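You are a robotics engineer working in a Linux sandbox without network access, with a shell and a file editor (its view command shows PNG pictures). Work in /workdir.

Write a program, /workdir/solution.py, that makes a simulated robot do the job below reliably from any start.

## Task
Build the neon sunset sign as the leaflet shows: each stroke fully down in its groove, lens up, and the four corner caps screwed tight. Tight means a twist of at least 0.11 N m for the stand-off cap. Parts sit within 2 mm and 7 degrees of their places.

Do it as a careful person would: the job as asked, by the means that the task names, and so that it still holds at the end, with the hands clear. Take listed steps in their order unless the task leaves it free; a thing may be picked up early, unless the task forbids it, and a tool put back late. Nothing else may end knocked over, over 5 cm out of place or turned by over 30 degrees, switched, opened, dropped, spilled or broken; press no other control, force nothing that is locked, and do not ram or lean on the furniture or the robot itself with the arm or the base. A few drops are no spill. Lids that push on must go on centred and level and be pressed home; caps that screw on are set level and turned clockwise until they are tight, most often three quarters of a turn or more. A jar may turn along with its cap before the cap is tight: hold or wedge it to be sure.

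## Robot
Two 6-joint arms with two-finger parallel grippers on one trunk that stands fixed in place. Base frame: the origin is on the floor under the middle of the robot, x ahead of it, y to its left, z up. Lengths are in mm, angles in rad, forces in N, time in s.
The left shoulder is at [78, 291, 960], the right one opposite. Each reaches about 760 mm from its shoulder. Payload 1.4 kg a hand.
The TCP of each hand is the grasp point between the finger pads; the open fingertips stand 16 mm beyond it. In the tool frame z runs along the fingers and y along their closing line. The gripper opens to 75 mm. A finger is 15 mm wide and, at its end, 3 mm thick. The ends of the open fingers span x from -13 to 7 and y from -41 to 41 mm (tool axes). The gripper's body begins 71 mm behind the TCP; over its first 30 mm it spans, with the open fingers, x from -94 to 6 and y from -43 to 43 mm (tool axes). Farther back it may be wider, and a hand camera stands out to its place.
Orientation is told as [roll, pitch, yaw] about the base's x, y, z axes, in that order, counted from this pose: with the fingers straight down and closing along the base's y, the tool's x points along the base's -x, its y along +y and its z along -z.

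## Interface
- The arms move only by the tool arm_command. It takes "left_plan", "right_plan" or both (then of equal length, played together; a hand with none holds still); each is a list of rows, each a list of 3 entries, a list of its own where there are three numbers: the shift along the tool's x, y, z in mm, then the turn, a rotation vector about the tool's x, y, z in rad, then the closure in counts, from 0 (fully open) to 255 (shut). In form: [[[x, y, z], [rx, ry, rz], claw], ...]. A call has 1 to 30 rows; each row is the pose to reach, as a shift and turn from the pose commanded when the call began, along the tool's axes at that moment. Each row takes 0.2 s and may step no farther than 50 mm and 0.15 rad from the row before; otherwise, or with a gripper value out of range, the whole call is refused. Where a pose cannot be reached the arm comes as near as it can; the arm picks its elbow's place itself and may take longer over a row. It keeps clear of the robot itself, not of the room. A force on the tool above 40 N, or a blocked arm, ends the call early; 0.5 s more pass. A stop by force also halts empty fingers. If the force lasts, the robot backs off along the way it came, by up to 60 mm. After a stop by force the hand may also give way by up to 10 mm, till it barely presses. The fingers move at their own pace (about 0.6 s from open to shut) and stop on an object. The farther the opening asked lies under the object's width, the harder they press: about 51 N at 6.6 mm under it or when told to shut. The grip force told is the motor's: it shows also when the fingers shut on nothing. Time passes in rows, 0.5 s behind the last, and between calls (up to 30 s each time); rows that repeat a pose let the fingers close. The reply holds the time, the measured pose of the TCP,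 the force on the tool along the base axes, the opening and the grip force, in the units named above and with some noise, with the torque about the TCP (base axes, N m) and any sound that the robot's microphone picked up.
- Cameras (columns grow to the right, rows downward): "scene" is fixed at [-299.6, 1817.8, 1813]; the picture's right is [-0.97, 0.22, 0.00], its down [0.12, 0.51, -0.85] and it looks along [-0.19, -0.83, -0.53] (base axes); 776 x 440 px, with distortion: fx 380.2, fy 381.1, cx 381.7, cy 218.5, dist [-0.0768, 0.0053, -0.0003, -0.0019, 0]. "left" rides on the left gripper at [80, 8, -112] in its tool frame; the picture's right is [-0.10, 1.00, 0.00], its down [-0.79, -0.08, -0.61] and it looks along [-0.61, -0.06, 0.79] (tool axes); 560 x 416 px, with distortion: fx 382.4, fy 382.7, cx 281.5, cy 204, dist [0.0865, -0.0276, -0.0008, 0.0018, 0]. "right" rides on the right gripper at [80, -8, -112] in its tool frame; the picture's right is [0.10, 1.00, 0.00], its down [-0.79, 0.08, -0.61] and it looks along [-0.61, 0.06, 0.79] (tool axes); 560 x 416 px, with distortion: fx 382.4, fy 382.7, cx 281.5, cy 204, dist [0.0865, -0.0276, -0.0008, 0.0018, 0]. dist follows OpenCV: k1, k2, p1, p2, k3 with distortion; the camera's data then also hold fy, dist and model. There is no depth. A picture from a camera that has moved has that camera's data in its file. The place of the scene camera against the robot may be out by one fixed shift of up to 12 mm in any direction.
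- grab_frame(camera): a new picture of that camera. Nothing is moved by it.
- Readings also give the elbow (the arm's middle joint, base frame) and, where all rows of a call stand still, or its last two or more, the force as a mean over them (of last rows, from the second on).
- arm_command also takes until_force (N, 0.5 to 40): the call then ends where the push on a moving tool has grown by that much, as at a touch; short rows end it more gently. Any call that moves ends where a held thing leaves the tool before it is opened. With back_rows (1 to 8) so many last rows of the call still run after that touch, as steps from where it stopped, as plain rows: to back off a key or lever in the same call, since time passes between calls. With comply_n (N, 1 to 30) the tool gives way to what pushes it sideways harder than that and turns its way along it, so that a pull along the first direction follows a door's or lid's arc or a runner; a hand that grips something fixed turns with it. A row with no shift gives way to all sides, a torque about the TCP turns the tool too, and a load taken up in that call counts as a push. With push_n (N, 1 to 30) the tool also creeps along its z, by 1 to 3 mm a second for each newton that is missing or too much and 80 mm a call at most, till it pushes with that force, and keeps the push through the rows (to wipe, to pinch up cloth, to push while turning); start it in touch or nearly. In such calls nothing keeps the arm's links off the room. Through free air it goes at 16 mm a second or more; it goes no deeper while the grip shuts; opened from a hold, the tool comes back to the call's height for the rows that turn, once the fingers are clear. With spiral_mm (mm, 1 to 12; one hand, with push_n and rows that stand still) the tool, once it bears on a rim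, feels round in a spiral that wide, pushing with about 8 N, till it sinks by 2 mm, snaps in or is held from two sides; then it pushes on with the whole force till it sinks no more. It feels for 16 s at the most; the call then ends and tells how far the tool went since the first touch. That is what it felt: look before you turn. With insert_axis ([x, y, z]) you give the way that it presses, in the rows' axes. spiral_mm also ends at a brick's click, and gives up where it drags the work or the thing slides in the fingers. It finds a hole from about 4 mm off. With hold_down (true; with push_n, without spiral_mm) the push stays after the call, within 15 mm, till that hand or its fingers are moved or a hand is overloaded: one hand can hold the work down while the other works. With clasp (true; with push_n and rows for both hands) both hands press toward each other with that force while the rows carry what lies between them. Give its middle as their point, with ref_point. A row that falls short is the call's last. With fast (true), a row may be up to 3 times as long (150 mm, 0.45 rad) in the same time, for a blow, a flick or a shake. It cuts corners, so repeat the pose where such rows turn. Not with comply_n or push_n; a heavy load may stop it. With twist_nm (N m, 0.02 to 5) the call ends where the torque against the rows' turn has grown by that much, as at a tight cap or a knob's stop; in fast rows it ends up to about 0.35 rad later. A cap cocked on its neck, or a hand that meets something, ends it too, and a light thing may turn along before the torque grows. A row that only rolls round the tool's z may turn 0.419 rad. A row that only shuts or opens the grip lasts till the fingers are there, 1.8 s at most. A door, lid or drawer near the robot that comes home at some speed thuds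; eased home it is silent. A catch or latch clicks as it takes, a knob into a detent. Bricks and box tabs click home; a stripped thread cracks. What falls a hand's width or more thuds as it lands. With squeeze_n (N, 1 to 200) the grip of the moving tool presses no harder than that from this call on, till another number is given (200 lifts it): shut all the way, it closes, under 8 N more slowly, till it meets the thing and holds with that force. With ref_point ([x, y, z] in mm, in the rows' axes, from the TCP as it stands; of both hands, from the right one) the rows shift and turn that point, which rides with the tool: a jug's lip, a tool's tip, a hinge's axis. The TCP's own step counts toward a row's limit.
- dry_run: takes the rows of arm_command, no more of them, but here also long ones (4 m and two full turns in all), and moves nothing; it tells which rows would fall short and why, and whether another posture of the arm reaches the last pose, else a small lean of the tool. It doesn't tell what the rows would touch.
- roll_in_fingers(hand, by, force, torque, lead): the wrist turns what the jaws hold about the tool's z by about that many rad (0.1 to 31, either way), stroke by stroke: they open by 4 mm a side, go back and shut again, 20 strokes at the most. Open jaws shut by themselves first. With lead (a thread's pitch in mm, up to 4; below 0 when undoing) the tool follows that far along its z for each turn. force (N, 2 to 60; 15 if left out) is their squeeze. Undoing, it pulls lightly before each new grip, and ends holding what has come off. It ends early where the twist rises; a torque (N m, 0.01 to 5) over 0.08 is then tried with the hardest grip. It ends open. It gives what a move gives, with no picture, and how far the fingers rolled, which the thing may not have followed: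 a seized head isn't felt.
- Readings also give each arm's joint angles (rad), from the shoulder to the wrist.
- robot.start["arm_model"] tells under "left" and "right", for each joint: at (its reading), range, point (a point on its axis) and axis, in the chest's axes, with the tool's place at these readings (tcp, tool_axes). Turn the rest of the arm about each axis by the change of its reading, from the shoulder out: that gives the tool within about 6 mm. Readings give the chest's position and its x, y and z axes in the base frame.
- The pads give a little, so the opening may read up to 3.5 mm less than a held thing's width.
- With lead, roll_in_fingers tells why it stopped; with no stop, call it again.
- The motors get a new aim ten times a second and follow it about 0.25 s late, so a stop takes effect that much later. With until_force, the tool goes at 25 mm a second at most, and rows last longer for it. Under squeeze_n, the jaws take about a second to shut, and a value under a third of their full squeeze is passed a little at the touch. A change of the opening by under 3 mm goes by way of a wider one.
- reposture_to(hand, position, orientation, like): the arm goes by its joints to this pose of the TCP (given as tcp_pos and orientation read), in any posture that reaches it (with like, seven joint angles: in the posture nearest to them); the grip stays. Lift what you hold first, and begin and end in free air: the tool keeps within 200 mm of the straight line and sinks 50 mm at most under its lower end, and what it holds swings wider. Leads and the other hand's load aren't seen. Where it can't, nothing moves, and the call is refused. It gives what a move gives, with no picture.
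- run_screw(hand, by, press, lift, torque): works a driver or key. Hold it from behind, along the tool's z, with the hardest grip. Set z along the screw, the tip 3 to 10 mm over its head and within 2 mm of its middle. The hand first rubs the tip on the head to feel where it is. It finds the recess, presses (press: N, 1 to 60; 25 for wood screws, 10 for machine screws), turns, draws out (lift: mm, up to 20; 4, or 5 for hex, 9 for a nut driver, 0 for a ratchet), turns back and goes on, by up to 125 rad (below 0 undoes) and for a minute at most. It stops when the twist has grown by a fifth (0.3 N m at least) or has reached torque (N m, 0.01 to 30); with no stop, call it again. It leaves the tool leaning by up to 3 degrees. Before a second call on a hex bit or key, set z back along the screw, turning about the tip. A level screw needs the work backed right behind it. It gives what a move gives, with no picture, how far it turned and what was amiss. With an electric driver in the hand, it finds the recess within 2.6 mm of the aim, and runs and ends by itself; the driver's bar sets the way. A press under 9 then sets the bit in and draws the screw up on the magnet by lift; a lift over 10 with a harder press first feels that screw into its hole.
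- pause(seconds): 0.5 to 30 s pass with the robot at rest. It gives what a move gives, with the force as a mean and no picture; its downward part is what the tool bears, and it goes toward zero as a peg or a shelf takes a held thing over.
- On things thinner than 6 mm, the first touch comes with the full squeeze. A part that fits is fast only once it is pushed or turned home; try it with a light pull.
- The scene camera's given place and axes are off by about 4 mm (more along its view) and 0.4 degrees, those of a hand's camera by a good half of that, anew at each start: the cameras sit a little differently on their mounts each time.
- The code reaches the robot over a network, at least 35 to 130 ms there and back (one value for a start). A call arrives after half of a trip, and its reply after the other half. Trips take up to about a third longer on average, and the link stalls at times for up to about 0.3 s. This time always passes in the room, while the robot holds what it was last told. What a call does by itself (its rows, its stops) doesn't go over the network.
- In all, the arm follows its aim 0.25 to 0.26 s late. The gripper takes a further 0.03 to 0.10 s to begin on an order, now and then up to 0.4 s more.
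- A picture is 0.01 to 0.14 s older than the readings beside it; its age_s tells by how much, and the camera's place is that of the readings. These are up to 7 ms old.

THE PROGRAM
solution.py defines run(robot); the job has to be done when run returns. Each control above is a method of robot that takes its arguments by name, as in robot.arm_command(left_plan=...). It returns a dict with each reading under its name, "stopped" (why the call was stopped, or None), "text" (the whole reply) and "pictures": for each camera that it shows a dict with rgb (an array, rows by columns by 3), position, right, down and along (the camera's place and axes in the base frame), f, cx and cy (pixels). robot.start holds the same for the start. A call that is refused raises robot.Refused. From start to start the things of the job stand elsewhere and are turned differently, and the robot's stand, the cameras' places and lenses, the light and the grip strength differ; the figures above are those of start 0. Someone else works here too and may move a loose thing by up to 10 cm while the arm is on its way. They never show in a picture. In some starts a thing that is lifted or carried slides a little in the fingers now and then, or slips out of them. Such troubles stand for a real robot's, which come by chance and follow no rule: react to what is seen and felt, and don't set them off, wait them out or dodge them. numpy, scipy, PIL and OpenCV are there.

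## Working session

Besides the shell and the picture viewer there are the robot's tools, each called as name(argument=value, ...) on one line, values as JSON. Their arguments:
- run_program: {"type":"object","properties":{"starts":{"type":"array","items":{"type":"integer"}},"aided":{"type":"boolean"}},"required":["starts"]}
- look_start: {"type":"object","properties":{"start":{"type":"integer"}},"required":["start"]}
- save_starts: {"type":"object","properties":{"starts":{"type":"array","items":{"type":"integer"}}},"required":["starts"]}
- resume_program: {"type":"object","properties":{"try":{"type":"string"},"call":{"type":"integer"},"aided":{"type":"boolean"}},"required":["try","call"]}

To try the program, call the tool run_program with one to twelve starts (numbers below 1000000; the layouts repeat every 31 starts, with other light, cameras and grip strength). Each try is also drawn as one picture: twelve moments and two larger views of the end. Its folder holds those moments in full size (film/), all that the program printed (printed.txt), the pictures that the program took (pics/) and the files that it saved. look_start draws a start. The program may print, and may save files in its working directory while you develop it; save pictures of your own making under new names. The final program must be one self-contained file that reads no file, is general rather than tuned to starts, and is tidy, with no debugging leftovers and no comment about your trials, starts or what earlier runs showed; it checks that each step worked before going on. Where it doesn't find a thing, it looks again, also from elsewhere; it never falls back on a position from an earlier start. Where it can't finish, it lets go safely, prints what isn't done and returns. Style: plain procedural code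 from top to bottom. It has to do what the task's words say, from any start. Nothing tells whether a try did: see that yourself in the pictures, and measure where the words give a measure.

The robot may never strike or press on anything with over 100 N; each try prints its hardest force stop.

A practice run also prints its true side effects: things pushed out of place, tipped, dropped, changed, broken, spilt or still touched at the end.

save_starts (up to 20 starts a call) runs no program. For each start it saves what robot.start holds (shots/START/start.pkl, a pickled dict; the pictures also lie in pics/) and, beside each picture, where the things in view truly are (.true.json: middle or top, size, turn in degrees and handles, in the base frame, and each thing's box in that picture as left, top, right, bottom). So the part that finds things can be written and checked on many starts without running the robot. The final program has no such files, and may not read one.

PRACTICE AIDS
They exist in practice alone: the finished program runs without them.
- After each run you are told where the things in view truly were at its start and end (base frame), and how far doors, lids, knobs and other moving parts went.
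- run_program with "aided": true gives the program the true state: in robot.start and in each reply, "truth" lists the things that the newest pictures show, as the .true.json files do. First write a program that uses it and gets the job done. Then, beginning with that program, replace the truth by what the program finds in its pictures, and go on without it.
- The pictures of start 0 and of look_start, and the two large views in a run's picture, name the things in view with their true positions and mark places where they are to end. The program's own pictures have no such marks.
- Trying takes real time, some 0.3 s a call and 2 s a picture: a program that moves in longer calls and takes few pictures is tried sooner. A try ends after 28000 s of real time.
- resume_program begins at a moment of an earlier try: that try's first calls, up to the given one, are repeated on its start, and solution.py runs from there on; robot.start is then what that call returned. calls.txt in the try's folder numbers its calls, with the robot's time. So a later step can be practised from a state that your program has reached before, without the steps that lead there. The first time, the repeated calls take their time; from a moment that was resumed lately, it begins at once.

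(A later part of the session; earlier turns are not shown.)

```bash
cd /workdir/dev; wc -l src/*.py; cat mk.sh; cat src/p1_geom.py
```

```text
    32 src/dbg.py
   357 src/p1_geom.py
   265 src/p2_board.py
   233 src/p3_parts.py
   143 src/p4_motion.py
   449 src/p5_plan.py
   118 src/p6_survey.py
   127 src/p7_a_look.py
   256 src/p7_b_handle.py
   196 src/p7_c_board.py
   156 src/p7_d_stroke.py
   137 src/p7_e_cap.py
    66 src/p8_main.py
  2535 total
#!/bin/bash
# usage: mk.sh main.py  -> builds solution.py and dev/lib.py
cd /workdir/dev
cat src/p[1-7]_*.py src/dbg.py > lib.py
cat lib.py ${1:-src/p8_main.py} > ../solution.py
"""Builds the neon sunset sign: sixteen strokes into their grooves, then four screw caps.

The arms' readings are some degrees off, so the grooved board serves as a calibration
target.  Every grasp and every insertion is aimed with the hand's own camera and is
checked in a picture afterwards.  Lengths are in mm; poses are 4 x 4 matrices.
"""
import math

import cv2
import numpy as np
from scipy.optimize import least_squares
from scipy.spatial.transform import Rotation

# ---------------------------------------------------------------- poses

FINGERS_DOWN = np.diag([-1.0, 1.0, -1.0])


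def pose(place=(0, 0, 0), turn=(0, 0, 0)):
    """The pose with this place and this rotation vector."""
    T = np.eye(4)
    T[:3, :3] = cv2.Rodrigues(np.array(turn, float))[0]
    T[:3, 3] = place
    return T


def flat_pose(x, y, z, yaw):
    return pose((x, y, z), (0, 0, yaw))


def inverse(T):
    out = np.eye(4)
    out[:3, :3] = T[:3, :3].T
    out[:3, 3] = -T[:3, 3] @ T[:3, :3]
    return out


def apply(T, points):
    return np.asarray(points, float) @ T[:3, :3].T + T[:3, 3]


def turn_of(T):
    return Rotation.from_matrix(T[:3, :3]).as_rotvec()


def yaw_of(T):
    return math.atan2(T[1, 0], T[0, 0])


def lean_of(T):
    """The angle in degrees between a pose's z axis and the upright."""
    return math.degrees(math.acos(np.clip(T[2, 2], -1, 1)))


def wrap(angle):
    return (angle + math.pi) % (2 * math.pi) - math.pi


def norm(vectors):
    return np.linalg.norm(vectors, axis=-1)


def unit(vectors):
    return vectors / (norm(vectors)[..., None] + 1e-9)


def shifted(T, shift):
    return pose(shift) @ T


def raised(T, height):
    return shifted(T, (0, 0, height))


def turned(T, turn, about):
    """The pose T turned by a rotation vector (base axes) about a point."""
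    return pose(about, turn) @ pose(-np.asarray(about, float)) @ T


def blend(A, B, share):
    step = inverse(A) @ B
    return A @ pose(step[:3, 3] * share, turn_of(step) * share)


def tool_pose(tip, yaw, tilt, side=0.0):
    """The TCP's pose with the fingertips at tip, leaning by tilt toward the heading yaw."""
    T = pose(tip, (0, 0, yaw)) @ pose(turn=(0, -tilt, 0)) @ pose(turn=(side, 0, 0))
    T[:3, :3] = T[:3, :3] @ FINGERS_DOWN
    return T @ pose(-TIP)


# ---------------------------------------------------------------- the kit

TABLE_Z = 740.0
BOARD_Z = 770.0
BOARD_HALF = np.array([170.0, 120.0])
GROOVE_DEPTH = 4.4
GROOVE_HALF_WIDTH = 4.5
STUDS = np.array([[-153.0, -103.0], [153.0, -103.0], [-153.0, 103.0], [153.0, 103.0]])
STUD_HEIGHT = 9.7
CAP_RADIUS, CAP_TOP_RADIUS, CAP_HEIGHT = 11.4, 9.5, 14.0
STROKE_HEIGHT = 15.0
PROFILE = np.array([[3.2, 0], [4, 1.3], [4, 11], [3.46, 13], [2, 14.46], [0, 15],
                    [-2, 14.46], [-3.46, 13], [-4, 11], [-4, 1.3], [-3.2, 0]])
SUNK_PROFILE = np.vstack([[[3.9, 3.7], [4, 3.9]], PROFILE[2:-2], [[-4, 3.9], [-3.9, 3.7]]])


def rounded(corners, radius):
    """A polyline with its corners rounded."""
    corners = np.array(corners, float)
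    line = [corners[0]]
    for a, b, c in zip(corners, corners[1:], corners[2:]):
        u, v = unit(a - b), unit(c - b)
        half = math.acos(u @ v) / 2
        middle = b + unit(u + v) * radius / math.sin(half)
        first = b + u * radius / math.tan(half) - middle
        sweep = (2 * half - math.pi) * np.sign(u[0] * v[1] - u[1] * v[0])
        angles = math.atan2(first[1], first[0]) + np.linspace(0, sweep, 9)
        line += list(middle + radius * np.c_[np.cos(angles), np.sin(angles)])
    return np.array(line + [corners[-1]])


def wave(half_length, swing):
    x = np.linspace(-1, 1, 41)
    return np.c_[half_length * x, swing * np.sin(math.pi * x)]


def arc(radius):
    angles = np.linspace(math.pi + 0.012, -0.012, 41)
    return radius * np.c_[np.cos(angles), np.sin(angles)]


# Each groove's middle line; its stroke is half a millimetre shorter at either end.
LINES = {
    'sun': arc(35.9),
    'ray': np.array([[-17.5, 0], [17.5, 0]]),
    'hull': rounded([[-13.3, 22.5], [0, 0], [64.05, 0], [81.2, 21.85]], 9.9),
    'mainsail': rounded([[0, 74.45], [0, 0], [53.95, 0], [21.75, 58.35]], 7.3),
    'jib': rounded([[40.25, 60.4], [0, 0], [38.45, 0]], 7.1),
    'long wave': wave(40.35, 4.85),
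    'short wave': wave(28.35, 3.4),
    'gull': rounded([[-21.45, 16.2], [0, 0], [21.45, 16.2]], 9.3),
}
LINE_MIDDLES = {kind: (line.min(0) + line.max(0)) / 2 for kind, line in LINES.items()}
REVERSIBLE = ('ray', 'long wave', 'short wave')

# The grooves in the leaflet's order: kind, x, y and degrees in the board's frame.
GROOVES = [
    ('sun', -65.9, -20.0, 0.1),
    ('ray', -134.45, 2.3, 162), ('ray', -108.25, 38.35, 126), ('ray', -65.9, 52.05, 90),
    ('ray', -23.6, 38.3, 54), ('ray', 2.55, 2.3, 18),
    ('hull', 59.25, -35.0, 0.4), ('mainsail', 96.05, 8.0, 0), ('jib', 36.05, 8.0, 0),
    ('long wave', -99.8, -63.95, -0.35), ('long wave', 0.15, -63.95, -0.35),
    ('long wave', 100.1, -63.95, -0.35),
    ('short wave', -49.95, -97.95, -0.45), ('short wave', 49.95, -97.95, -0.45),
    ('gull', -110.65, 79.2, 8.1), ('gull', 6.5, 77.2, -10.0),
]


def line_length(kind):
    return norm(np.diff(LINES[kind], axis=0)).sum()


def along_line(kind, distances):
    """Points and tangents at these distances along a stroke, about the stroke's middle."""
    line = LINES[kind] - LINE_MIDDLES[kind]
    run = np.r_[0, np.cumsum(norm(np.diff(line, axis=0)))]

    def at(d):
        return np.c_[np.interp(d, run, line[:, 0]), np.interp(d, run, line[:, 1])]

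    return at(distances), unit(at(distances + 1.0) - at(distances - 1.0))


def seat_of(groove):
    """The pose, in the board's frame, of a stroke that is fully down in this groove."""
    kind, x, y, degrees = GROOVES[groove]
    return flat_pose(x, y, -GROOVE_DEPTH, math.radians(degrees)) @ pose((*LINE_MIDDLES[kind], 0))


def stroke_mesh(kind, profile=PROFILE, spacing=2.5):
    """Rings of surface points along a stroke; the stroke's foot is at z = 0."""
    length = line_length(kind)
    points, tangents = along_line(kind, np.linspace(0.5, length - 0.5, int(length / spacing)))
    across = tangents[:, ::-1] * [-1, 1]
    flat = points[:, None] + across[:, None] * profile[None, :, :1]
    return np.dstack([flat, np.broadcast_to(profile[:, 1], flat.shape[:2])])


def board_edges():
    """Points, outward normals and groove numbers (-1: the rim) of the board's edges."""
    points, normals, owners = [], [], []
    for groove, (kind, *_) in enumerate(GROOVES):
        length, seat = line_length(kind), seat_of(groove)
        middle, tangents = along_line(kind, np.linspace(2, length - 2, int(length / 3)))
        across = tangents[:, ::-1] * [-1, 1]
        ends, outward = along_line(kind, np.array([0, length]))
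        outward = outward * [[-1], [1]]
        beside = 1.3 * outward[:, ::-1] * [-1, 1]
        local = np.vstack([middle + GROOVE_HALF_WIDTH * across, middle - GROOVE_HALF_WIDTH * across,
                           ends + beside, ends - beside])
        points.append(local @ seat[:2, :2].T + seat[:2, 3])
        normals.append(np.vstack([across, -across, outward, outward]) @ seat[:2, :2].T)
        owners += [groove] * len(local)
    run = np.linspace(-0.97, 0.97, 40)[:, None]
    for normal in np.array([[1.0, 0], [-1, 0], [0, 1], [0, -1]]):
        points.append((normal + run * normal[::-1]) * BOARD_HALF)
        normals.append(np.tile(normal, (len(run), 1)))
        owners += [-1] * len(run)
    return np.vstack(points), np.vstack(normals), np.array(owners)


def cap_mesh():
    angles = np.linspace(0, 2 * math.pi, 16, endpoint=False)
    return np.array([np.c_[CAP_RADIUS * np.cos(angles), CAP_RADIUS * np.sin(angles), np.full(16, z)]
                     for z in (0, CAP_HEIGHT - 1)])


KINDS = [*LINES, 'cap']
MESHES = {**{kind: stroke_mesh(kind) for kind in LINES}, 'cap': cap_mesh()}
# A ray that has toppled lies with its lens toward y.
FALL = pose((0, -STROKE_HEIGHT / 2, 4), (-math.pi / 2, 0, 0))
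MESHES['fallen ray'] = apply(FALL, MESHES['ray'])
EDGE_POINTS, EDGE_NORMALS, EDGE_OWNERS = board_edges()

# ---------------------------------------------------------------- the arms

HANDS = ('left', 'right')
SIDE = {'left': 1, 'right': -1}
OTHER = {'left': 'right', 'right': 'left'}
SHOULDER = {hand: np.array([60.0, 300.0 * SIDE[hand], 960.0]) for hand in HANDS}
UPPER_ARM, FOREARM, FOREARM_BEND = 264.0, math.hypot(245, 60), math.atan2(60, 245)
SHOULDER_REACH, WRIST_DROP = 20.0, 74.0
WRIST_IN_TOOL = np.array([-44.0, 0.0, -166.3])
JOINT_LOW = np.array([-2.58, -1.535, 0.035, -1.535, 0.035, -2.059])
JOINT_HIGH = np.array([3.01, 2.059, 3.054, 1.535, 3.106, 2.059])
STRAIGHTEST_ELBOW = 0.41
JOINT_STIFFNESS = np.array([80.0, 80.0, 80.0, 10.0, 10.0, 10.0])
TIP = np.array([0.0, 0.0, 16.0])
FULL_OPENING = 75.0


def camera_mount(hand):
    T = pose((79.6, 7.8 * SIDE[hand], -112.2))
    ahead = unit(np.array([-0.6092, -0.0597 * SIDE[hand], 0.7907]))
    right = np.array([-0.0975 * SIDE[hand], 0.9952, 0.0])
    right = unit(right - ahead * (ahead @ right))
    T[:3, :3] = np.c_[right, np.cross(ahead, right), ahead]
    return T


MOUNT = {hand: camera_mount(hand) for hand in HANDS}


def forward(hand, joints):
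    """The TCP's pose(s) at these joint angles."""
    q, s = np.asarray(joints, float), SIDE[hand]
    heading, elbow = -s * q[..., 0], q[..., 1] + q[..., 2] - FOREARM_BEND
    pitch = q[..., 1] + q[..., 2] + q[..., 3] - math.pi
    out = (SHOULDER_REACH + UPPER_ARM * np.sin(q[..., 1]) + FOREARM * np.sin(elbow)
           - WRIST_DROP * np.sin(pitch))
    up = UPPER_ARM * np.cos(q[..., 1]) + FOREARM * np.cos(elbow) - WRIST_DROP * np.cos(pitch)
    wrist = np.stack([pitch, s * (q[..., 4] - math.pi / 2), s * q[..., 5]], -1)
    axes = (Rotation.from_rotvec(heading[..., None] * [0, 0, 1])
            * Rotation.from_euler('YXZ', wrist)).as_matrix() @ FINGERS_DOWN
    T = np.zeros(q.shape[:-1] + (4, 4))
    T[..., :3, :3], T[..., 3, 3] = axes, 1
    T[..., :3, 3] = (SHOULDER[hand] + np.stack([out * np.cos(heading), out * np.sin(heading), up], -1)
                     - axes @ WRIST_IN_TOOL)
    return T


def backward(hand, T):
    """The joint angles for the TCP's pose(s); out of reach, the elbow comes out straight."""
    s, axes = SIDE[hand], T[..., :3, :3] @ FINGERS_DOWN
    wrist = T[..., :3, 3] + T[..., :3, :3] @ WRIST_IN_TOOL - SHOULDER[hand]
    heading = np.arctan2(wrist[..., 1], wrist[..., 0])
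    cos, sin = np.cos(heading)[..., None], np.sin(heading)[..., None]
    ahead = cos * axes[..., 0, :] + sin * axes[..., 1, :]
    beside = cos * axes[..., 1, :] - sin * axes[..., 0, :]
    pitch = np.arctan2(ahead[..., 2], axes[..., 2, 2])
    out = np.hypot(wrist[..., 0], wrist[..., 1]) - SHOULDER_REACH + WRIST_DROP * np.sin(pitch)
    up = wrist[..., 2] + WRIST_DROP * np.cos(pitch)
    span = np.hypot(out, up)
    at_shoulder = (UPPER_ARM ** 2 + span ** 2 - FOREARM ** 2) / (2 * UPPER_ARM * span)
    at_elbow = (UPPER_ARM ** 2 + FOREARM ** 2 - span ** 2) / (2 * UPPER_ARM * FOREARM)
    shoulder = math.pi / 2 - np.arctan2(up, out) - np.arccos(np.clip(at_shoulder, -1, 1))
    elbow = math.pi + FOREARM_BEND - np.arccos(np.clip(at_elbow, -1, 1))
    return np.stack([-s * heading, shoulder, elbow, pitch - shoulder - elbow + math.pi,
                     math.pi / 2 - s * np.arcsin(np.clip(beside[..., 2], -1, 1)),
                     s * np.arctan2(beside[..., 0], beside[..., 1])], -1)


# ---------------------------------------------------------------- what is known

# An arm's errors: six joint offsets, its base's shift, its camera's shift and turn, the sag of
# three joints and its base's lean.
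ERROR_SPREAD = np.r_[np.radians([2, 2, 2, 4, 4, 6]), [2, 2, 2], [2.5, 2.5, 2.5],
                     np.radians([0.3, 0.3, 0.3]), np.radians([0.15, 0.3, 0.2, 0.4])]
USUAL_SAG = np.radians([0.22, 0.35, 0.25])
USUAL_LEAN = math.radians(-0.75)
WRIST_PLAY = math.radians(0.1)

ARM = {}
WORLD = {}


def joint_errors(errors, joints):
    """How far the joints truly stand from their readings."""
    q = np.asarray(joints, float)
    upper, fore = np.sin(q[..., 1]), np.sin(q[..., 1] + q[..., 2] - FOREARM_BEND)
    wrist = np.sin(q[..., 1] + q[..., 2] + q[..., 3]) + 0.12 * np.cos(q[..., 5])
    sideways = np.cos(q[..., 4]) - 0.25 * np.sin(q[..., 5])
    off = np.zeros(q.shape) + errors[:6]
    off[..., 1:4] += (errors[15:18] + USUAL_SAG) * np.stack(
        [1.3 * upper + fore + 0.3 * wrist - 1.7, 1.7 * fore + 0.6 * wrist - 1.6, 1.6 * wrist], -1)
    off[..., 3] += WRIST_PLAY * np.tanh(wrist / 0.07)
    off[..., 4] += WRIST_PLAY * np.tanh(sideways / 0.08)
    return off


def base_error(hand, errors):
    return turned(pose(errors[6:9]), (0, errors[18] + USUAL_LEAN, 0), SHOULDER[hand])


def true_pose(hand, joints, errors=None):
    """Where the TCP truly is at these joint readings."""
    errors = ARM[hand]['errors'] if errors is None else errors
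    return base_error(hand, errors) @ forward(hand, joints + joint_errors(errors, joints))


def true_joints(hand, T):
    return backward(hand, inverse(base_error(hand, ARM[hand]['errors'])) @ T)


def readings_of(hand, joints):
    errors = ARM[hand]['errors']
    return joints - joint_errors(errors, joints - joint_errors(errors, joints - errors[:6]))


def readings_for(hand, T):
    """The joint readings at which the TCP truly has the pose(s) T."""
    return readings_of(hand, true_joints(hand, T))


def true_mount(hand, errors=None):
    errors = ARM[hand]['errors'] if errors is None else errors
    return shifted(MOUNT[hand], errors[9:12]) @ pose(turn=errors[12:15])


def ease(hand, T):
    """The room, in rad, that the joints have at the pose(s) T; below 0 it is out of reach."""
    joints = true_joints(hand, T)
    read = readings_of(hand, joints)
    room = np.minimum(read - JOINT_LOW, JOINT_HIGH - read).min(-1)
    elbow = np.minimum(read[..., 2], joints[..., 2])
    return np.minimum(np.minimum(room - 0.05, (elbow - 0.42) / 2), (2.75 - elbow) / 2)
```

```bash
cd /workdir/dev; cat src/p4_motion.py src/p5_plan.py
```

```text
# ---------------------------------------------------------------- moving

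SHUT = 255


def claw_for(width):
    return int(np.clip(round(SHUT * (1 - width / FULL_OPENING)), 0, SHUT))


def take_readings(reply):
    for hand in HANDS:
        T = pose(reply[hand + '_tcp_pos'])
        T[:3, :3] = Rotation.from_euler('xyz', reply[hand + '_orientation']).as_matrix() @ FINGERS_DOWN
        ARM[hand].update(read=T, joints=backward(hand, T), width=reply[hand + '_width'])
    WORLD['time'] = reply['t']  #DBG
    WORLD['reply'] = {k: v for k, v in reply.items() if k not in ('pictures', 'truth')}  #DBG


def tool(hand):
    """Where the TCP is."""
    return true_pose(hand, ARM[hand]['joints'])


def aim(hand):
    """Where the TCP was last told to be."""
    return true_pose(hand, backward(hand, ARM[hand]['aim']))


def within_a_row(A, B):
    step = inverse(A) @ B
    return max(norm(step[:3, 3]) / 48, norm(turn_of(step)) / 0.14)


def drive(hand, path, claw=None, **options):
    """Plays a list of true poses; True where it ran to its end."""
    arm = ARM[hand]
    arm['claw'] = arm['claw'] if claw is None else claw
    aims, rows = [arm['aim']] + list(forward(hand, readings_for(hand, np.array(path)))), []
    for A, B in zip(aims, aims[1:]):
        count = max(1, math.ceil(within_a_row(A, B) / (3 if options.get('fast') else 1)))
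        rows += [blend(A, B, (i + 1) / count) for i in range(count)]
    while rows:
        steps = [inverse(arm['aim']) @ T for T in rows[:30]]
        count = next((i for i, step in enumerate(steps) if norm(turn_of(step)) > 2.7), len(steps))
        plan = [[step[:3, 3].tolist(), turn_of(step).tolist(), arm['claw']] for step in steps[:count]]
        arm['aim'], rows = rows[count - 1], rows[count:]
        reply = WORLD['robot'].arm_command(**{hand + '_plan': plan}, **options)
        take_readings(reply)
        trace('drive', reply, plan)  #DBG
        if reply['stopped'] or 'out of reach' in reply['text']:
            log('STOPPED', reply['stopped'])  #DBG
            arm.update(aim=arm['read'], adrift=True)
            return False
    return True


def anchor(hand):
    """After a stop the arm's own aim isn't known; in free air this sets it anew."""
    arm, robot = ARM[hand], WORLD['robot']
    if arm['adrift']:
        angles = Rotation.from_matrix(arm['aim'][:3, :3] @ FINGERS_DOWN).as_euler('xyz')
        try:
            reply = robot.reposture_to(hand=hand, position=arm['aim'][:3, 3].tolist(), orientation=angles.tolist(),
                                       like=np.insert(arm['joints'], 2, 0).tolist())
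        except robot.Refused:
            log('REFUSED anchor')  #DBG
            return
        take_readings(reply)
        trace('anchor', reply, None)  #DBG
        arm['adrift'] = False


def set_grip(hand, width, **options):
    return drive(hand, [aim(hand)], claw_for(width), **options)


def unload(hand):
    """Takes all but a little of the push off the tool; slowly, or the arm would spring up."""
    start, now = aim(hand), tool(hand)
    end = pushing(hand, now, apply(now, TIP), (0, 0, -0.6), 0)
    drive(hand, [blend(start, end, share) for share in (0.22, 0.44, 0.62, 0.77, 0.88, 0.96, 1)])


def rise(hand, height):
    return drive(hand, [within_reach(hand, raised(tool(hand), share * height + 3)) for share in (0, 0.15, 0.4, 0.7, 1)])


def lag_of(hand):
    """How far the joints' aims lie beyond the joints."""
    return backward(hand, ARM[hand]['aim']) - ARM[hand]['joints']


def pushing(hand, T, point, force, lag):
    """The aim at which the soft arm, with its tool held at the pose T, pushes with a force at a point."""
    joints = readings_for(hand, T)
    local = inverse(true_pose(hand, joints)) @ [*point, 1]
    levers = (true_pose(hand, joints + 0.001 * np.eye(6)) @ local)[:, :3] - point
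    joints = joints + lag + levers @ force / JOINT_STIFFNESS
    joints[2] = max(joints[2], STRAIGHTEST_ELBOW)
    return true_pose(hand, np.clip(joints, JOINT_LOW + 0.01, JOINT_HIGH - 0.01))


def miss_of(hand, goal):
    """How far the fingertips are from their place at the goal, and the turn that is left."""
    now = tool(hand)
    return apply(goal, TIP) - apply(now, TIP), turn_of(goal @ inverse(now))


def settle(hand, goal, level, height, turn=0.02, tries=6):
    """Creeps up to a pose until it is within these distances of it, sideways and in height."""
    for attempt in range(tries + 1):
        shift, twist = miss_of(hand, goal)
        log('  settle', shift, np.degrees(twist))  #DBG
        beside = norm(shift[:2]) > level or norm(twist) > turn
        if attempt == tries or not beside and abs(shift[2]) < height:
            return not beside and abs(shift[2]) < height
        # Small corrections to the side would upset the height, through the joints' friction.
        end = goal if beside or norm(shift) > 8 else raised(tool(hand), shift[2])
        start, end = aim(hand), pushing(hand, end, end[:3, 3], np.zeros(3), lag_of(hand))
        shares = (0.35, 0.62, 0.82, 0.94, 1) if norm(shift) > 8 else (0.5, 0.85, 1)
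        if not drive(hand, [blend(start, end, share) for share in shares]):
            return False


def look(hand):
    """A new view from this hand's camera."""
    reply = WORLD['robot'].grab_frame(camera=hand)
    view = make_view(hand, reply['pictures'][hand], ARM[hand]['joints'], ARM[hand]['width'])
    WORLD['truth'] = reply.get('truth')  #DBG
    keep_view(view, reply['pictures'][hand])  #DBG
    return view


def swing(hand, start, end):
    """Poses along the joints' own way from start to end, nowhere lower than the straight line."""
    first, last = readings_for(hand, start), readings_for(hand, end)
    fine = true_pose(hand, first + np.linspace(0, 1, 11)[:, None] * (last - first))
    count = math.ceil(10.5 * max(within_a_row(A, B) for A, B in zip(fine, fine[1:])) + 1e-6)
    shares = np.linspace(0, 1, count + 1)[1:]
    path = true_pose(hand, first + shares[:, None] * (last - first))
    path[:, 2, 3] = np.maximum(path[:, 2, 3], start[2, 3] + shares * (end[2, 3] - start[2, 3]))
    return list(path)

# ---------------------------------------------------------------- the map of the table

MAP_ORIGIN, MAP_CELL, MAP_SHAPE = np.array([100.0, -800.0]), 2.0, (800, 450)
MAP_POINTS = np.dstack([*np.meshgrid(MAP_ORIGIN[0] + MAP_CELL * np.arange(MAP_SHAPE[1]),
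                                     MAP_ORIGIN[1] + MAP_CELL * np.arange(MAP_SHAPE[0])),
                        np.full(MAP_SHAPE, TABLE_Z)])
LEAFLET_HEIGHT, LEAFLET_SLOPE, LEAFLET_DEPTH, CLUTTER_HEIGHT = 265.0, 2.0, 200.0, 45.0
# The plate that carries the arms, with room for a hand's camera to see past its edge.
PLATE = np.float32(np.where((MAP_POINTS[..., 0] < 188) & (np.abs(MAP_POINTS[..., 1]) < 440),
                            np.where(MAP_POINTS[..., 0] < 170, 890, 840), TABLE_Z))


def cells_of(points):
    return (points[..., :2] - MAP_ORIGIN) / MAP_CELL


def disc(radius):
    size = 2 * round(radius / MAP_CELL) + 1
    return cv2.getStructuringElement(cv2.MORPH_ELLIPSE, (size, size))


def board_footprint(board, margin=0.0):
    mask = np.zeros(MAP_SHAPE, np.uint8)
    corners = (BOARD_HALF + margin) * np.sign(STUDS)
    fill_hull(mask, cells_of(apply(board, np.c_[corners, np.zeros(4)])))
    return mask


def map_table(views):
    """Finds the table's top and what stands on it for good: the leaflet and other clutter."""
    seen, wood, white = np.zeros((3,) + MAP_SHAPE, np.float32)
    for view in views:
        eye, pixels = view['camera'][:3, 3], project(view, MAP_POINTS)
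        shown = at_pixels(view['free'], pixels) & (norm(MAP_POINTS[..., :2] - eye[:2]) < 2.2 * (eye[2] - TABLE_Z))
        shown &= (MAP_POINTS - eye) @ view['camera'][:3, 2] > 0
        seen += shown
        wood += shown & at_pixels(colour_mask(view, 'wood'), pixels)
        white += shown & at_pixels(colour_mask(view, 'white'), pixels)
    bare = cv2.morphologyEx(np.uint8(wood > 0), cv2.MORPH_OPEN, disc(12))
    table = np.zeros(MAP_SHAPE, np.uint8)
    fill_hull(table, np.argwhere(bare)[:, ::-1])
    hidden = np.uint8((seen > 0) & (wood == 0)) & (1 - board_footprint(WORLD['board'], 10))
    hidden = cv2.morphologyEx(cv2.morphologyEx(hidden, cv2.MORPH_CLOSE, disc(3)) & table, cv2.MORPH_OPEN, disc(18))
    heights = np.float32(CLUTTER_HEIGHT * hidden)
    count, labels = cv2.connectedComponents(hidden)
    for label in range(1, count):
        patch = labels == label
        if white[patch].sum() > 0.3 * seen[patch].sum() and patch.any(1).sum() * MAP_CELL > 150:
            behind = MAP_CELL * (np.arange(MAP_SHAPE[1]) - patch.argmax(1)[:, None])
            page = patch.any(1)[:, None] & (behind >= 0) & (behind < LEAFLET_DEPTH)
            heights[page] = np.minimum(20 + LEAFLET_SLOPE * behind[page], LEAFLET_HEIGHT)
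    WORLD['fixtures'] = np.maximum(PLATE, TABLE_Z + cv2.dilate(heights, disc(4)))
    WORLD['table'] = table
    WORLD['unseen'] = np.uint8(seen == 0) & table


def draw_thing(heights, kind, T):
    points = apply(T, MESHES[kind])
    corners, top = np.int32(np.rint(cells_of(points) * 16)), float(points[..., 2].max())
    for near, far in zip(corners, corners[1:]):
        cv2.fillConvexPoly(heights, cv2.convexHull(np.vstack([near, far])), top, shift=4)


def height_maps(without=()):
    """The heights of all that stands on the table: as they are, and widened for coarse checks."""
    board = WORLD['board']
    heights = np.maximum(WORLD['fixtures'], np.float32(BOARD_Z * board_footprint(board, 1)))
    for groove in WORLD['filled']:
        draw_thing(heights, GROOVES[groove][0], board @ seat_of(groove))
    for stud, place in enumerate(STUDS):
        radius, top = (CAP_RADIUS, CAP_HEIGHT + 4) if stud in WORLD['capped'] else (3, STUD_HEIGHT)
        cell = np.rint(cells_of(apply(board, [*place, 0]))).astype(int)
        cv2.circle(heights, cell.tolist(), round(radius / MAP_CELL), BOARD_Z + top, -1)
    for thing in WORLD['things']:
        if not any(thing is other for other in without):
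            draw_thing(heights, thing['kind'], thing['pose'])
    return heights, cv2.dilate(heights, disc(8))


def box_points(low, high, spacing):
    """Points on the surface of a box."""
    runs = [np.linspace(a, b, max(2, math.ceil((b - a) / spacing) + 1)) for a, b in zip(low, high)]
    grid = np.stack(np.meshgrid(*runs, indexing='ij'), -1).reshape(-1, 3)
    return grid[(np.isclose(grid, low) | np.isclose(grid, high)).any(1)]


def hand_points(hand, width):
    """Points on the hand at this opening: close together on the fingers' ends, sparse elsewhere."""
    def sections(levels, spacing):
        points = []
        for z in levels:
            front, back, thick = (np.interp(-z, -FINGER[:, 0], FINGER[:, k]) for k in (1, 2, 3))
            points += [(x, side * (width / 2 + y), z) for x in np.linspace(back, front, int((front - back) / spacing) + 2)
                       for y in (0, thick + 1) for side in (1, -1)]
        return np.array(points)

    y = 8 * SIDE[hand]
    return sections((16, 12, 7, 1, -6), 5), np.vstack([
        sections((-25, -45, -65), 25), box_points((-94, -50, -105), (8, 50, -71), 25),
        box_points((-80, -36, -200), (-8, 36, -130), 36), box_points((75, y - 13, -134), (100, y + 13, -108), 13),
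        [(30, y, -110), (55, y, -112)]])


def clearance(maps, poses, points):
    """How high the hand stays, at the least, over all that is under it at these poses."""
    gaps = []
    for heights, cloud, margin in zip(maps, points, (0, 4)):
        places = cloud @ np.swapaxes(poses[..., :3, :3], -1, -2) + poses[..., None, :3, 3]
        cells = np.rint(cells_of(places)).astype(int)
        under = heights[np.clip(cells[..., 1], 0, MAP_SHAPE[0] - 1), np.clip(cells[..., 0], 0, MAP_SHAPE[1] - 1)]
        gaps.append((places[..., 2] - under).min(-1) - margin)
    return np.minimum(*gaps)


# ---------------------------------------------------------------- getting about

CARRY_Z = 816.0


def within_reach(hand, T):
    """The pose T, drawn toward the shoulder and leant as far as is needed to reach it."""
    inward = unit((SHOULDER[hand] - T[:3, 3]) * [1, 1, 0])
    for _ in range(20):
        if min(true_joints(hand, T)[2], readings_for(hand, T)[2]) > 0.43:
            break
        T = shifted(T, 6 * inward)
    joints = readings_for(hand, T)
    allowed = np.clip(joints, JOINT_LOW + 0.03, JOINT_HIGH - 0.03)
    return T if np.array_equal(joints, allowed) else true_pose(hand, allowed)


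def aloft(hand, T, level=CARRY_Z):
    """The pose T with the fingertips raised to at least this level."""
    return within_reach(hand, raised(T, max(0.0, level - apply(T, TIP)[2])))


def drawn_in(hand, T, distance):
    outward = (T[:3, 3] - SHOULDER[hand]) * [1, 1, 0]
    return shifted(T, -unit(outward) * np.clip(norm(outward) - 330, 0, distance))


def travel(hand, goal, claw=None):
    """Goes up, over and down to the goal, round the leaflet if that is in the way."""
    maps, (fine, coarse), held = height_maps(), hand_points(hand, 40), ARM[hand]['held']
    if held:
        fine = np.vstack([fine, apply(held['grip'], MESHES[held['kind']][::2, ::5].reshape(-1, 3))])
    wide = cv2.dilate(maps[1], disc(18))
    start, end = aloft(hand, aim(hand)), aloft(hand, goal)
    if ARM[hand]['adrift']:
        drive(hand, [start])
        anchor(hand)
    ways = []
    for back, lift in ((0, 0), (0, 30), (60, 0), (130, 10), (220, 30)):
        stops = [start] + [within_reach(hand, raised(drawn_in(hand, T, back), lift)) for T in (start, end)
                           if back or lift] + [end]
        path = np.array([start] + [T for A, B in zip(stops, stops[1:]) for T in swing(hand, A, B)])
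        path = np.array([within_reach(hand, T) for T in path])
        poses = np.concatenate([path, (path[1:] + path[:-1]) / 2])
        risk = (np.clip(12 - clearance((wide, wide), poses, (fine, coarse)), 0, 30).sum()
                + 20 * np.clip(8 - clearance(maps, poses, (fine, coarse)), 0, 30).sum())
        ways.append((risk + 15 * len(ways), len(ways), list(path)))
        if min(ways)[0] < 15 * len(ways):
            break
    return drive(hand, min(ways)[2] + [blend(end, goal, 0.7), goal], claw)


def polar_pose(hand, heading, radius, z, tilt):
    """The tool leaning away from its shoulder; headings count outward, in degrees."""
    angle = math.radians(heading) * SIDE[hand]
    place = SHOULDER[hand][:2] + radius * np.array([math.cos(angle), math.sin(angle)])
    return tool_pose((*place, z), angle, math.radians(tilt))


def park(hand):
    rest = polar_pose(hand, 25, 190, 930, 5)
    return norm((tool(hand) - rest)[:3, 3]) < 30 or travel(hand, rest)


def view_pose(hand, point, distance, roll=0, tilt=0, side=0, maps=None):
    """A pose from which the camera sees this point well, or None; angles are in degrees."""
    heading = math.atan2(point[1] - SHOULDER[hand][1], point[0] - SHOULDER[hand][0])
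    for lean in np.radians(tilt + np.array([0, 10, -10, 20, -20, 30])):
        T = pose(turn=(0, 0, heading)) @ pose(turn=(0, -lean, 0)) @ pose(turn=(math.radians(side), 0, 0))
        T[:3, :3] = T[:3, :3] @ pose(turn=(0, 0, math.radians(roll)))[:3, :3] @ FINGERS_DOWN
        sight = T[:3, :3] @ [-math.sin(0.45), 0, math.cos(0.45)]
        T = shifted(T, np.array(point) - sight * distance - T[:3, :3] @ MOUNT[hand][:3, 3])
        if ease(hand, T) > 0.03 and clearance(maps or height_maps(), T, hand_points(hand, 40)) > 15:
            return T
    return None


# ---------------------------------------------------------------- grasps

TILTS = np.radians([-32, -24, -16, -8, 0, 8, 15, 22, 29, 35, 41, 46, 50])
GRIP_HEIGHT = 5.2
PICK_ROOM, RELEASE_ROOM = 11.0, 6.0
# Closing jaws turn a stroke that lies askew between them: degrees, added opening and cost.
SKEWS = [(0, 0, 0), (22, 10, 2.0), (-22, 10, 2.0), (42, 22, 4.0), (-42, 22, 4.0)]


def hold_at(place, yaw, tilt):
    """The TCP's pose for holding a thing whose foot is at this place."""
    return tool_pose(np.add(place, (0, 0, GRIP_HEIGHT + 5.5 * abs(math.sin(tilt)))), yaw, tilt)


def grasp_table(kind):
    """All grasps of an upright thing: the TCP's poses in its frame, their places, widths and costs."""
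    if kind == 'cap':
        holds = [((0, 0), yaw, 2 * CAP_RADIUS, 0) for yaw in np.radians(np.arange(0, 180, 15))]
    else:
        length = line_length(kind)
        distances = length / 2 + 6 * np.arange(-int((length / 2 - 7) / 6), int((length / 2 - 7) / 6) + 1)
        places, tangents = along_line(kind, distances)
        bends = norm(along_line(kind, distances + 6)[1] - along_line(kind, distances - 6)[1])
        off_middle = norm(places - MESHES[kind][:, 5, :2].mean(0))
        holds = [(place, math.atan2(tangent[1], tangent[0]), 8.0, off / 25 + bend)
                 for place, tangent, bend, off in zip(places, tangents, bends, off_middle - off_middle.min()) if bend < 0.38]
        if kind == 'ray':
            holds.append(((0, 0), math.pi / 2, length - 1, 1.0))
    grasps = [(hold_at((*place, 0), yaw + flip, tilt), (*place, 0), width, cost + ((tilt - 0.1) / 0.55) ** 2)
              for place, yaw, width, cost in holds for flip in (0, math.pi) for tilt in TILTS]
    return dict(zip(('pose', 'place', 'width', 'cost'), map(np.array, zip(*grasps))))


def fallen_table():
    """The grasps of a fallen ray, with the costs of turning it upright from each; its lens lies toward y."""
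    length = line_length('ray') - 1
    turning = {(1, -39): 0.0, (1, -32): 1.5, (-1, 46): 2.0, (-1, 50): 2.5}
    grasps = [(hold_at((0, 1, -2.8), side * math.pi / 2, math.radians(tilt)), length, tilt, turning.get((side, tilt), np.inf))
              for side in (1, -1) for tilt in (-39, *np.rint(np.degrees(TILTS)))]
    grasps += [(hold_at((0, 0, -3.6), yaw, tilt), STROKE_HEIGHT, math.degrees(tilt), np.inf) for yaw in (0, math.pi) for tilt in TILTS]
    poses, widths, tilts, righting = map(np.array, zip(*grasps))
    return {'pose': poses, 'place': np.zeros((len(poses), 3)), 'width': widths, 'righting': righting,
            'cost': (tilts / 45) ** 2 + 2 * (widths < length)}


GRASPS = {**{kind: grasp_table(kind) for kind in KINDS}, 'fallen ray': fallen_table()}


def reach_costs(hand, poses):
    """How awkward these poses are for an arm; inf where it can't reach them."""
    slack = ease(hand, poses)
    return np.where(slack > 0, 0.12 / (np.maximum(slack, 0) + 0.05), np.inf)


def pose_costs(hand, poses, openings, maps):
    """The costs of having the hand at these poses with these openings; inf where it can't be."""
    costs = reach_costs(hand, poses)
    for opening in np.unique(openings):
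        chosen = np.isfinite(costs) & (openings == opening)
        if chosen.any():
            fits = clearance(maps, poses[chosen], hand_points(hand, opening)) > 1
            roomy = clearance(maps, poses[chosen], hand_points(hand, opening + 6)) > 1
            costs[chosen] += np.where(fits, 0.6 * ~roomy, np.inf)
    return costs


def new_thing(kind, T, askew=False):
    """A loose thing; one that may not stand level is askew, and troubles mark grasps that failed."""
    return {'kind': kind, 'pose': T, 'askew': askew, 'moves': 0,
            'troubles': {hand: np.zeros(len(GRASPS[kind]['cost'])) for hand in HANDS}}


def blame(thing, hand, grasp):
    """Makes a grasp, and those like it, less likely to be chosen again."""
    axes = GRASPS[thing['kind']]['pose'][:, :3, :3]
    thing['troubles'][hand] += 1.5 * np.exp(-((axes - axes[grasp]) ** 2).sum((1, 2)) / 0.3)


def skewed(kind, grasp, degrees):
    return turned(GRASPS[kind]['pose'][grasp], (0, 0, math.radians(degrees)), GRASPS[kind]['place'][grasp])


def pick_costs(hand, thing, maps):
    """For each grasp the cost of picking a thing up with it, and the number of the skew it takes."""
    table, costs = GRASPS[thing['kind']], []
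    for degrees, wider, extra in SKEWS:
        holds = np.array([skewed(thing['kind'], grasp, degrees) for grasp in range(len(table['pose']))])
        costs.append(extra + table['cost'] + thing['troubles'][hand] + np.where((table['width'] > 8) & (degrees != 0), np.inf, 0)
                     + pose_costs(hand, thing['pose'] @ holds, table['width'] + PICK_ROOM + wider, maps))
        if np.isfinite(costs[0]).any():
            break
    return np.min(costs, 0), np.argmin(costs, 0)


# ---------------------------------------------------------------- ways into the grooves

# A stroke goes in with one corner of an end first: its pitch and roll for that, and their cost.
LEAD_TILTS = [(math.radians(9), math.radians(14), 0.0), (math.radians(6), math.radians(7), 1.5)]
FOOT_HALF_WIDTH = PROFILE[0, 0]


def leads_of(kind):
    """The ends that can go in first, as frames with x out of the stroke, each with the side that dips."""
    line, leads = MESHES[kind][:, 5, :2], []
    for end, before in ((0, 1), (-1, -2)):
        frame = flat_pose(*line[end], 0, math.atan2(*(line[end] - line[before])[::-1]))
        rest = apply(inverse(frame), MESHES[kind][:, 5] * [1, 1, 0])
        leads += [{'frame': frame, 'side': side} for side in (1, -1)
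                  if (-rest @ [0.16, 0.25 * side, 0] >= 0.11 * norm(rest) - 0.01).all()]
    return leads


LEADS = {kind: leads_of(kind) for kind in LINES}


def led_in(way, place, share=1.0, yaw=0.0):
    """A stroke's pose on its way into a groove, with its lead at a place counted from the groove's mouth."""
    turn = share * np.array([-way['side'] * way['roll'], way['pitch'], 0])
    lift = GROOVE_DEPTH + FOOT_HALF_WIDTH * abs(turn[0])
    return (WORLD['board'] @ way['seat'] @ way['frame'] @ pose(np.add(place, (0, 0, lift)), (0, 0, yaw))
            @ pose(turn=turn) @ inverse(way['frame']))


def ways_into(groove):
    kind, seat = GROOVES[groove][0], seat_of(groove)
    seats = [seat, seat @ pose(turn=(0, 0, math.pi))] if kind in REVERSIBLE else [seat]
    return [dict(lead, seat=seat, pitch=pitch, roll=roll, cost=cost)
            for seat in seats for lead in LEADS[kind] for pitch, roll, cost in LEAD_TILTS]


def pressing_costs(hand, poses, openings, maps):
    """As pose_costs; an arm that is nearly straight has no feeling, and a camera that is low has no view."""
    lowness = np.arccos(-(poses @ MOUNT[hand])[..., 2, 2])
    return (pose_costs(hand, poses, openings, maps) + 12 * np.maximum(1.0 - readings_for(hand, poses)[..., 2], 0)
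            + 12 * np.maximum(lowness - 1.2, 0))


def way_costs(hand, groove, grasps, maps):
    """The costs of each way into a groove (rows) with each of these grasps (columns)."""
    table, costs = GRASPS[GROOVES[groove][0]], []
    holds, widths = table['pose'][grasps], table['width'][grasps]
    for way in ways_into(groove):
        level = pressing_costs(hand, led_in(way, (0, 0, -2), 0) @ holds, widths + RELEASE_ROOM, maps)
        tilted = pressing_costs(hand, led_in(way, (-3, 0, 0)) @ holds, widths + 4, maps)
        lever = norm((holds @ [*TIP, 1])[:, :2] - way['frame'][:2, 3])
        costs.append(way['cost'] + np.maximum(level, tilted) + lever / 40)
    return np.array(costs)


def groove_costs(hand, groove, maps):
    """For each grasp, the cost of setting a stroke into its groove with it."""
    return way_costs(hand, groove, slice(None), maps).min(0)


# ---------------------------------------------------------------- ways onto the studs

def stud_place(stud):
    return apply(WORLD['board'], [*STUDS[stud], 0])


def turning_way(hand, stud, maps):
    """The tool's tilt, middle heading and sweep with which a hand turns a stud's cap best; or None."""
    place = stud_place(stud)
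    yaws = math.atan2(*(place - SHOULDER[hand])[1::-1]) + np.radians(np.arange(-120, 121, 4))
    ways = []
    for tilt in TILTS[TILTS >= 0]:
        poses = np.array([hold_at(place + [0, 0, 3], yaw, tilt) for yaw in yaws])
        fine = (ease(hand, poses) > 0.04) & (clearance(maps, poses, hand_points(hand, 2 * CAP_RADIUS + 8)) > 1)
        edges = np.nonzero(np.diff(np.r_[0, fine, 0]))[0]
        for first, last in zip(yaws[edges[::2]], yaws[edges[1::2] - 1]):
            ways.append({'tilt': tilt, 'middle': (first + last) / 2, 'sweep': min(last - first, 2.6)})
    best = max(ways, key=lambda way: way['sweep'] - 0.4 * way['tilt'], default=None)
    return best if best and best['sweep'] > 0.3 else None


def heading_of(T):
    """The heading that a tool with a level closing line leans along."""
    return np.arctan2(-T[..., 0, 1], T[..., 1, 1])


def stud_costs(hand, stud, maps):
    """For each grasp, the cost of setting a cap onto a stud with it."""
    table, way = GRASPS['cap'], turning_way(hand, stud, maps)
    if way is None:
        return np.full(len(table['cost']), np.inf)
    caps = np.array([flat_pose(*stud_place(stud) + [0, 0, 5], way['middle'] - own) for own in heading_of(table['pose'])])
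    return pose_costs(hand, caps @ table['pose'], table['width'] + RELEASE_ROOM, maps) + 3 / way['sweep']


# ---------------------------------------------------------------- plans

def free_places(kind, maps, avoid=None):
    """Poses at which a thing can be set down on the open table, and how cramped each one is."""
    free = WORLD['table'] & (1 - WORLD['unseen']) & np.uint8(maps[0] <= TABLE_Z)
    room = MAP_CELL * cv2.distanceTransform(free if avoid is None else free & (1 - avoid), cv2.DIST_L2, 5)
    spots = MAP_POINTS[::12, ::12][room[::12, ::12] > 12]
    spots = spots[np.argsort(np.max([norm(spots - SHOULDER[hand]) for hand in HANDS], 0))][:260]
    yaws = [0] if kind == 'cap' else np.radians(np.arange(0, 360, 20))
    poses = np.array([flat_pose(*spot, yaw) for spot in spots for yaw in yaws]).reshape(-1, 4, 4)
    outline = MESHES[kind][0] if kind == 'cap' else MESHES[kind][:, [1, 5, 9]].reshape(-1, 3)
    cells = np.rint(cells_of(outline @ np.swapaxes(poses[:, :3, :3], 1, 2) + poses[:, None, :3, 3])).astype(int)
    least = room[np.clip(cells[..., 1], 0, MAP_SHAPE[0] - 1), np.clip(cells[..., 0], 0, MAP_SHAPE[1] - 1)].min(1)
    return poses[least > 20], 25 / np.minimum(least[least > 20], 45)


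def best_legs(kind, places, costs, maps=None):
    """For each place the cheapest of both hands' few best grasps there: costs, hands and grasps."""
    table, legs = GRASPS[kind], []
    for hand in HANDS:
        for grasp in np.argsort(costs[hand])[:12]:
            if np.isfinite(costs[hand][grasp]):
                poses = places @ table['pose'][grasp]
                there = (reach_costs(hand, poses) if maps is None else
                         pose_costs(hand, poses, np.full(len(poses), table['width'][grasp] + PICK_ROOM), maps))
                legs.append((costs[hand][grasp] + there, hand, grasp))
    if not legs:
        return np.full(len(places), np.inf), None, None
    totals, hands, grasps = map(np.array, zip(*legs))
    return totals.min(0), hands[totals.argmin(0)], grasps[totals.argmin(0)]


def staging_plan(thing, first, second, avoid=None):
    """The best place on the table between a first and a second grasp, by their costs for each hand."""
    kind, maps = thing['kind'], height_maps(without=[thing])
    places, cramped = free_places(kind, maps, avoid)
    if not len(places):
        return None
    rough = cramped + sum(best_legs(kind, places, costs)[0] for costs in (first, second))
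    chosen = np.argsort(rough)[:300]
    there, hands, grasps = best_legs(kind, places[chosen], first, maps)
    onward = best_legs(kind, places[chosen], second, maps)[0]
    best = np.argmin(cramped[chosen] + there + onward)
    if not np.isfinite(there[best] + onward[best]):
        return None
    return {'cost': there[best] + onward[best], 'onward': onward[best], 'hand': str(hands[best]),
            'grasp': grasps[best], 'place': places[chosen[best]]}


def plan_for(things, finish):
    """The next move for one of these things: to its goal, or to a place from where it can get there."""
    kind, maps, plans, picks = things[0]['kind'], height_maps(), [], []
    for thing in things:
        picks.append({hand: pick_costs(hand, thing, maps) for hand in HANDS})
        for hand, (costs, skews) in picks[-1].items():
            total = costs + finish[hand] + (np.inf if thing['askew'] else 0)
            plans.append({'cost': total.min(), 'thing': thing, 'hand': hand, 'grasp': total.argmin(),
                          'skew': skews[total.argmin()]})
    best = min(plans, key=lambda plan: plan['cost'])
    onward = {hand: finish[hand] + GRASPS[kind]['cost'] for hand in HANDS}
    if best['cost'] < min(costs.min() for costs in onward.values()) + 3.5 + 3 * best['thing']['moves']:
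        return best
    staged = []
    for thing, pick in zip(things, picks):
        plan = staging_plan(thing, {hand: pick[hand][0] for hand in HANDS}, onward)
        if plan and plan['onward'] < best['cost'] - 2:
            staged.append(dict(plan, thing=thing, skew=pick[plan['hand']][1][plan['grasp']]))
    return min(staged, key=lambda plan: plan['cost'], default=best if np.isfinite(best['cost']) else None)
```

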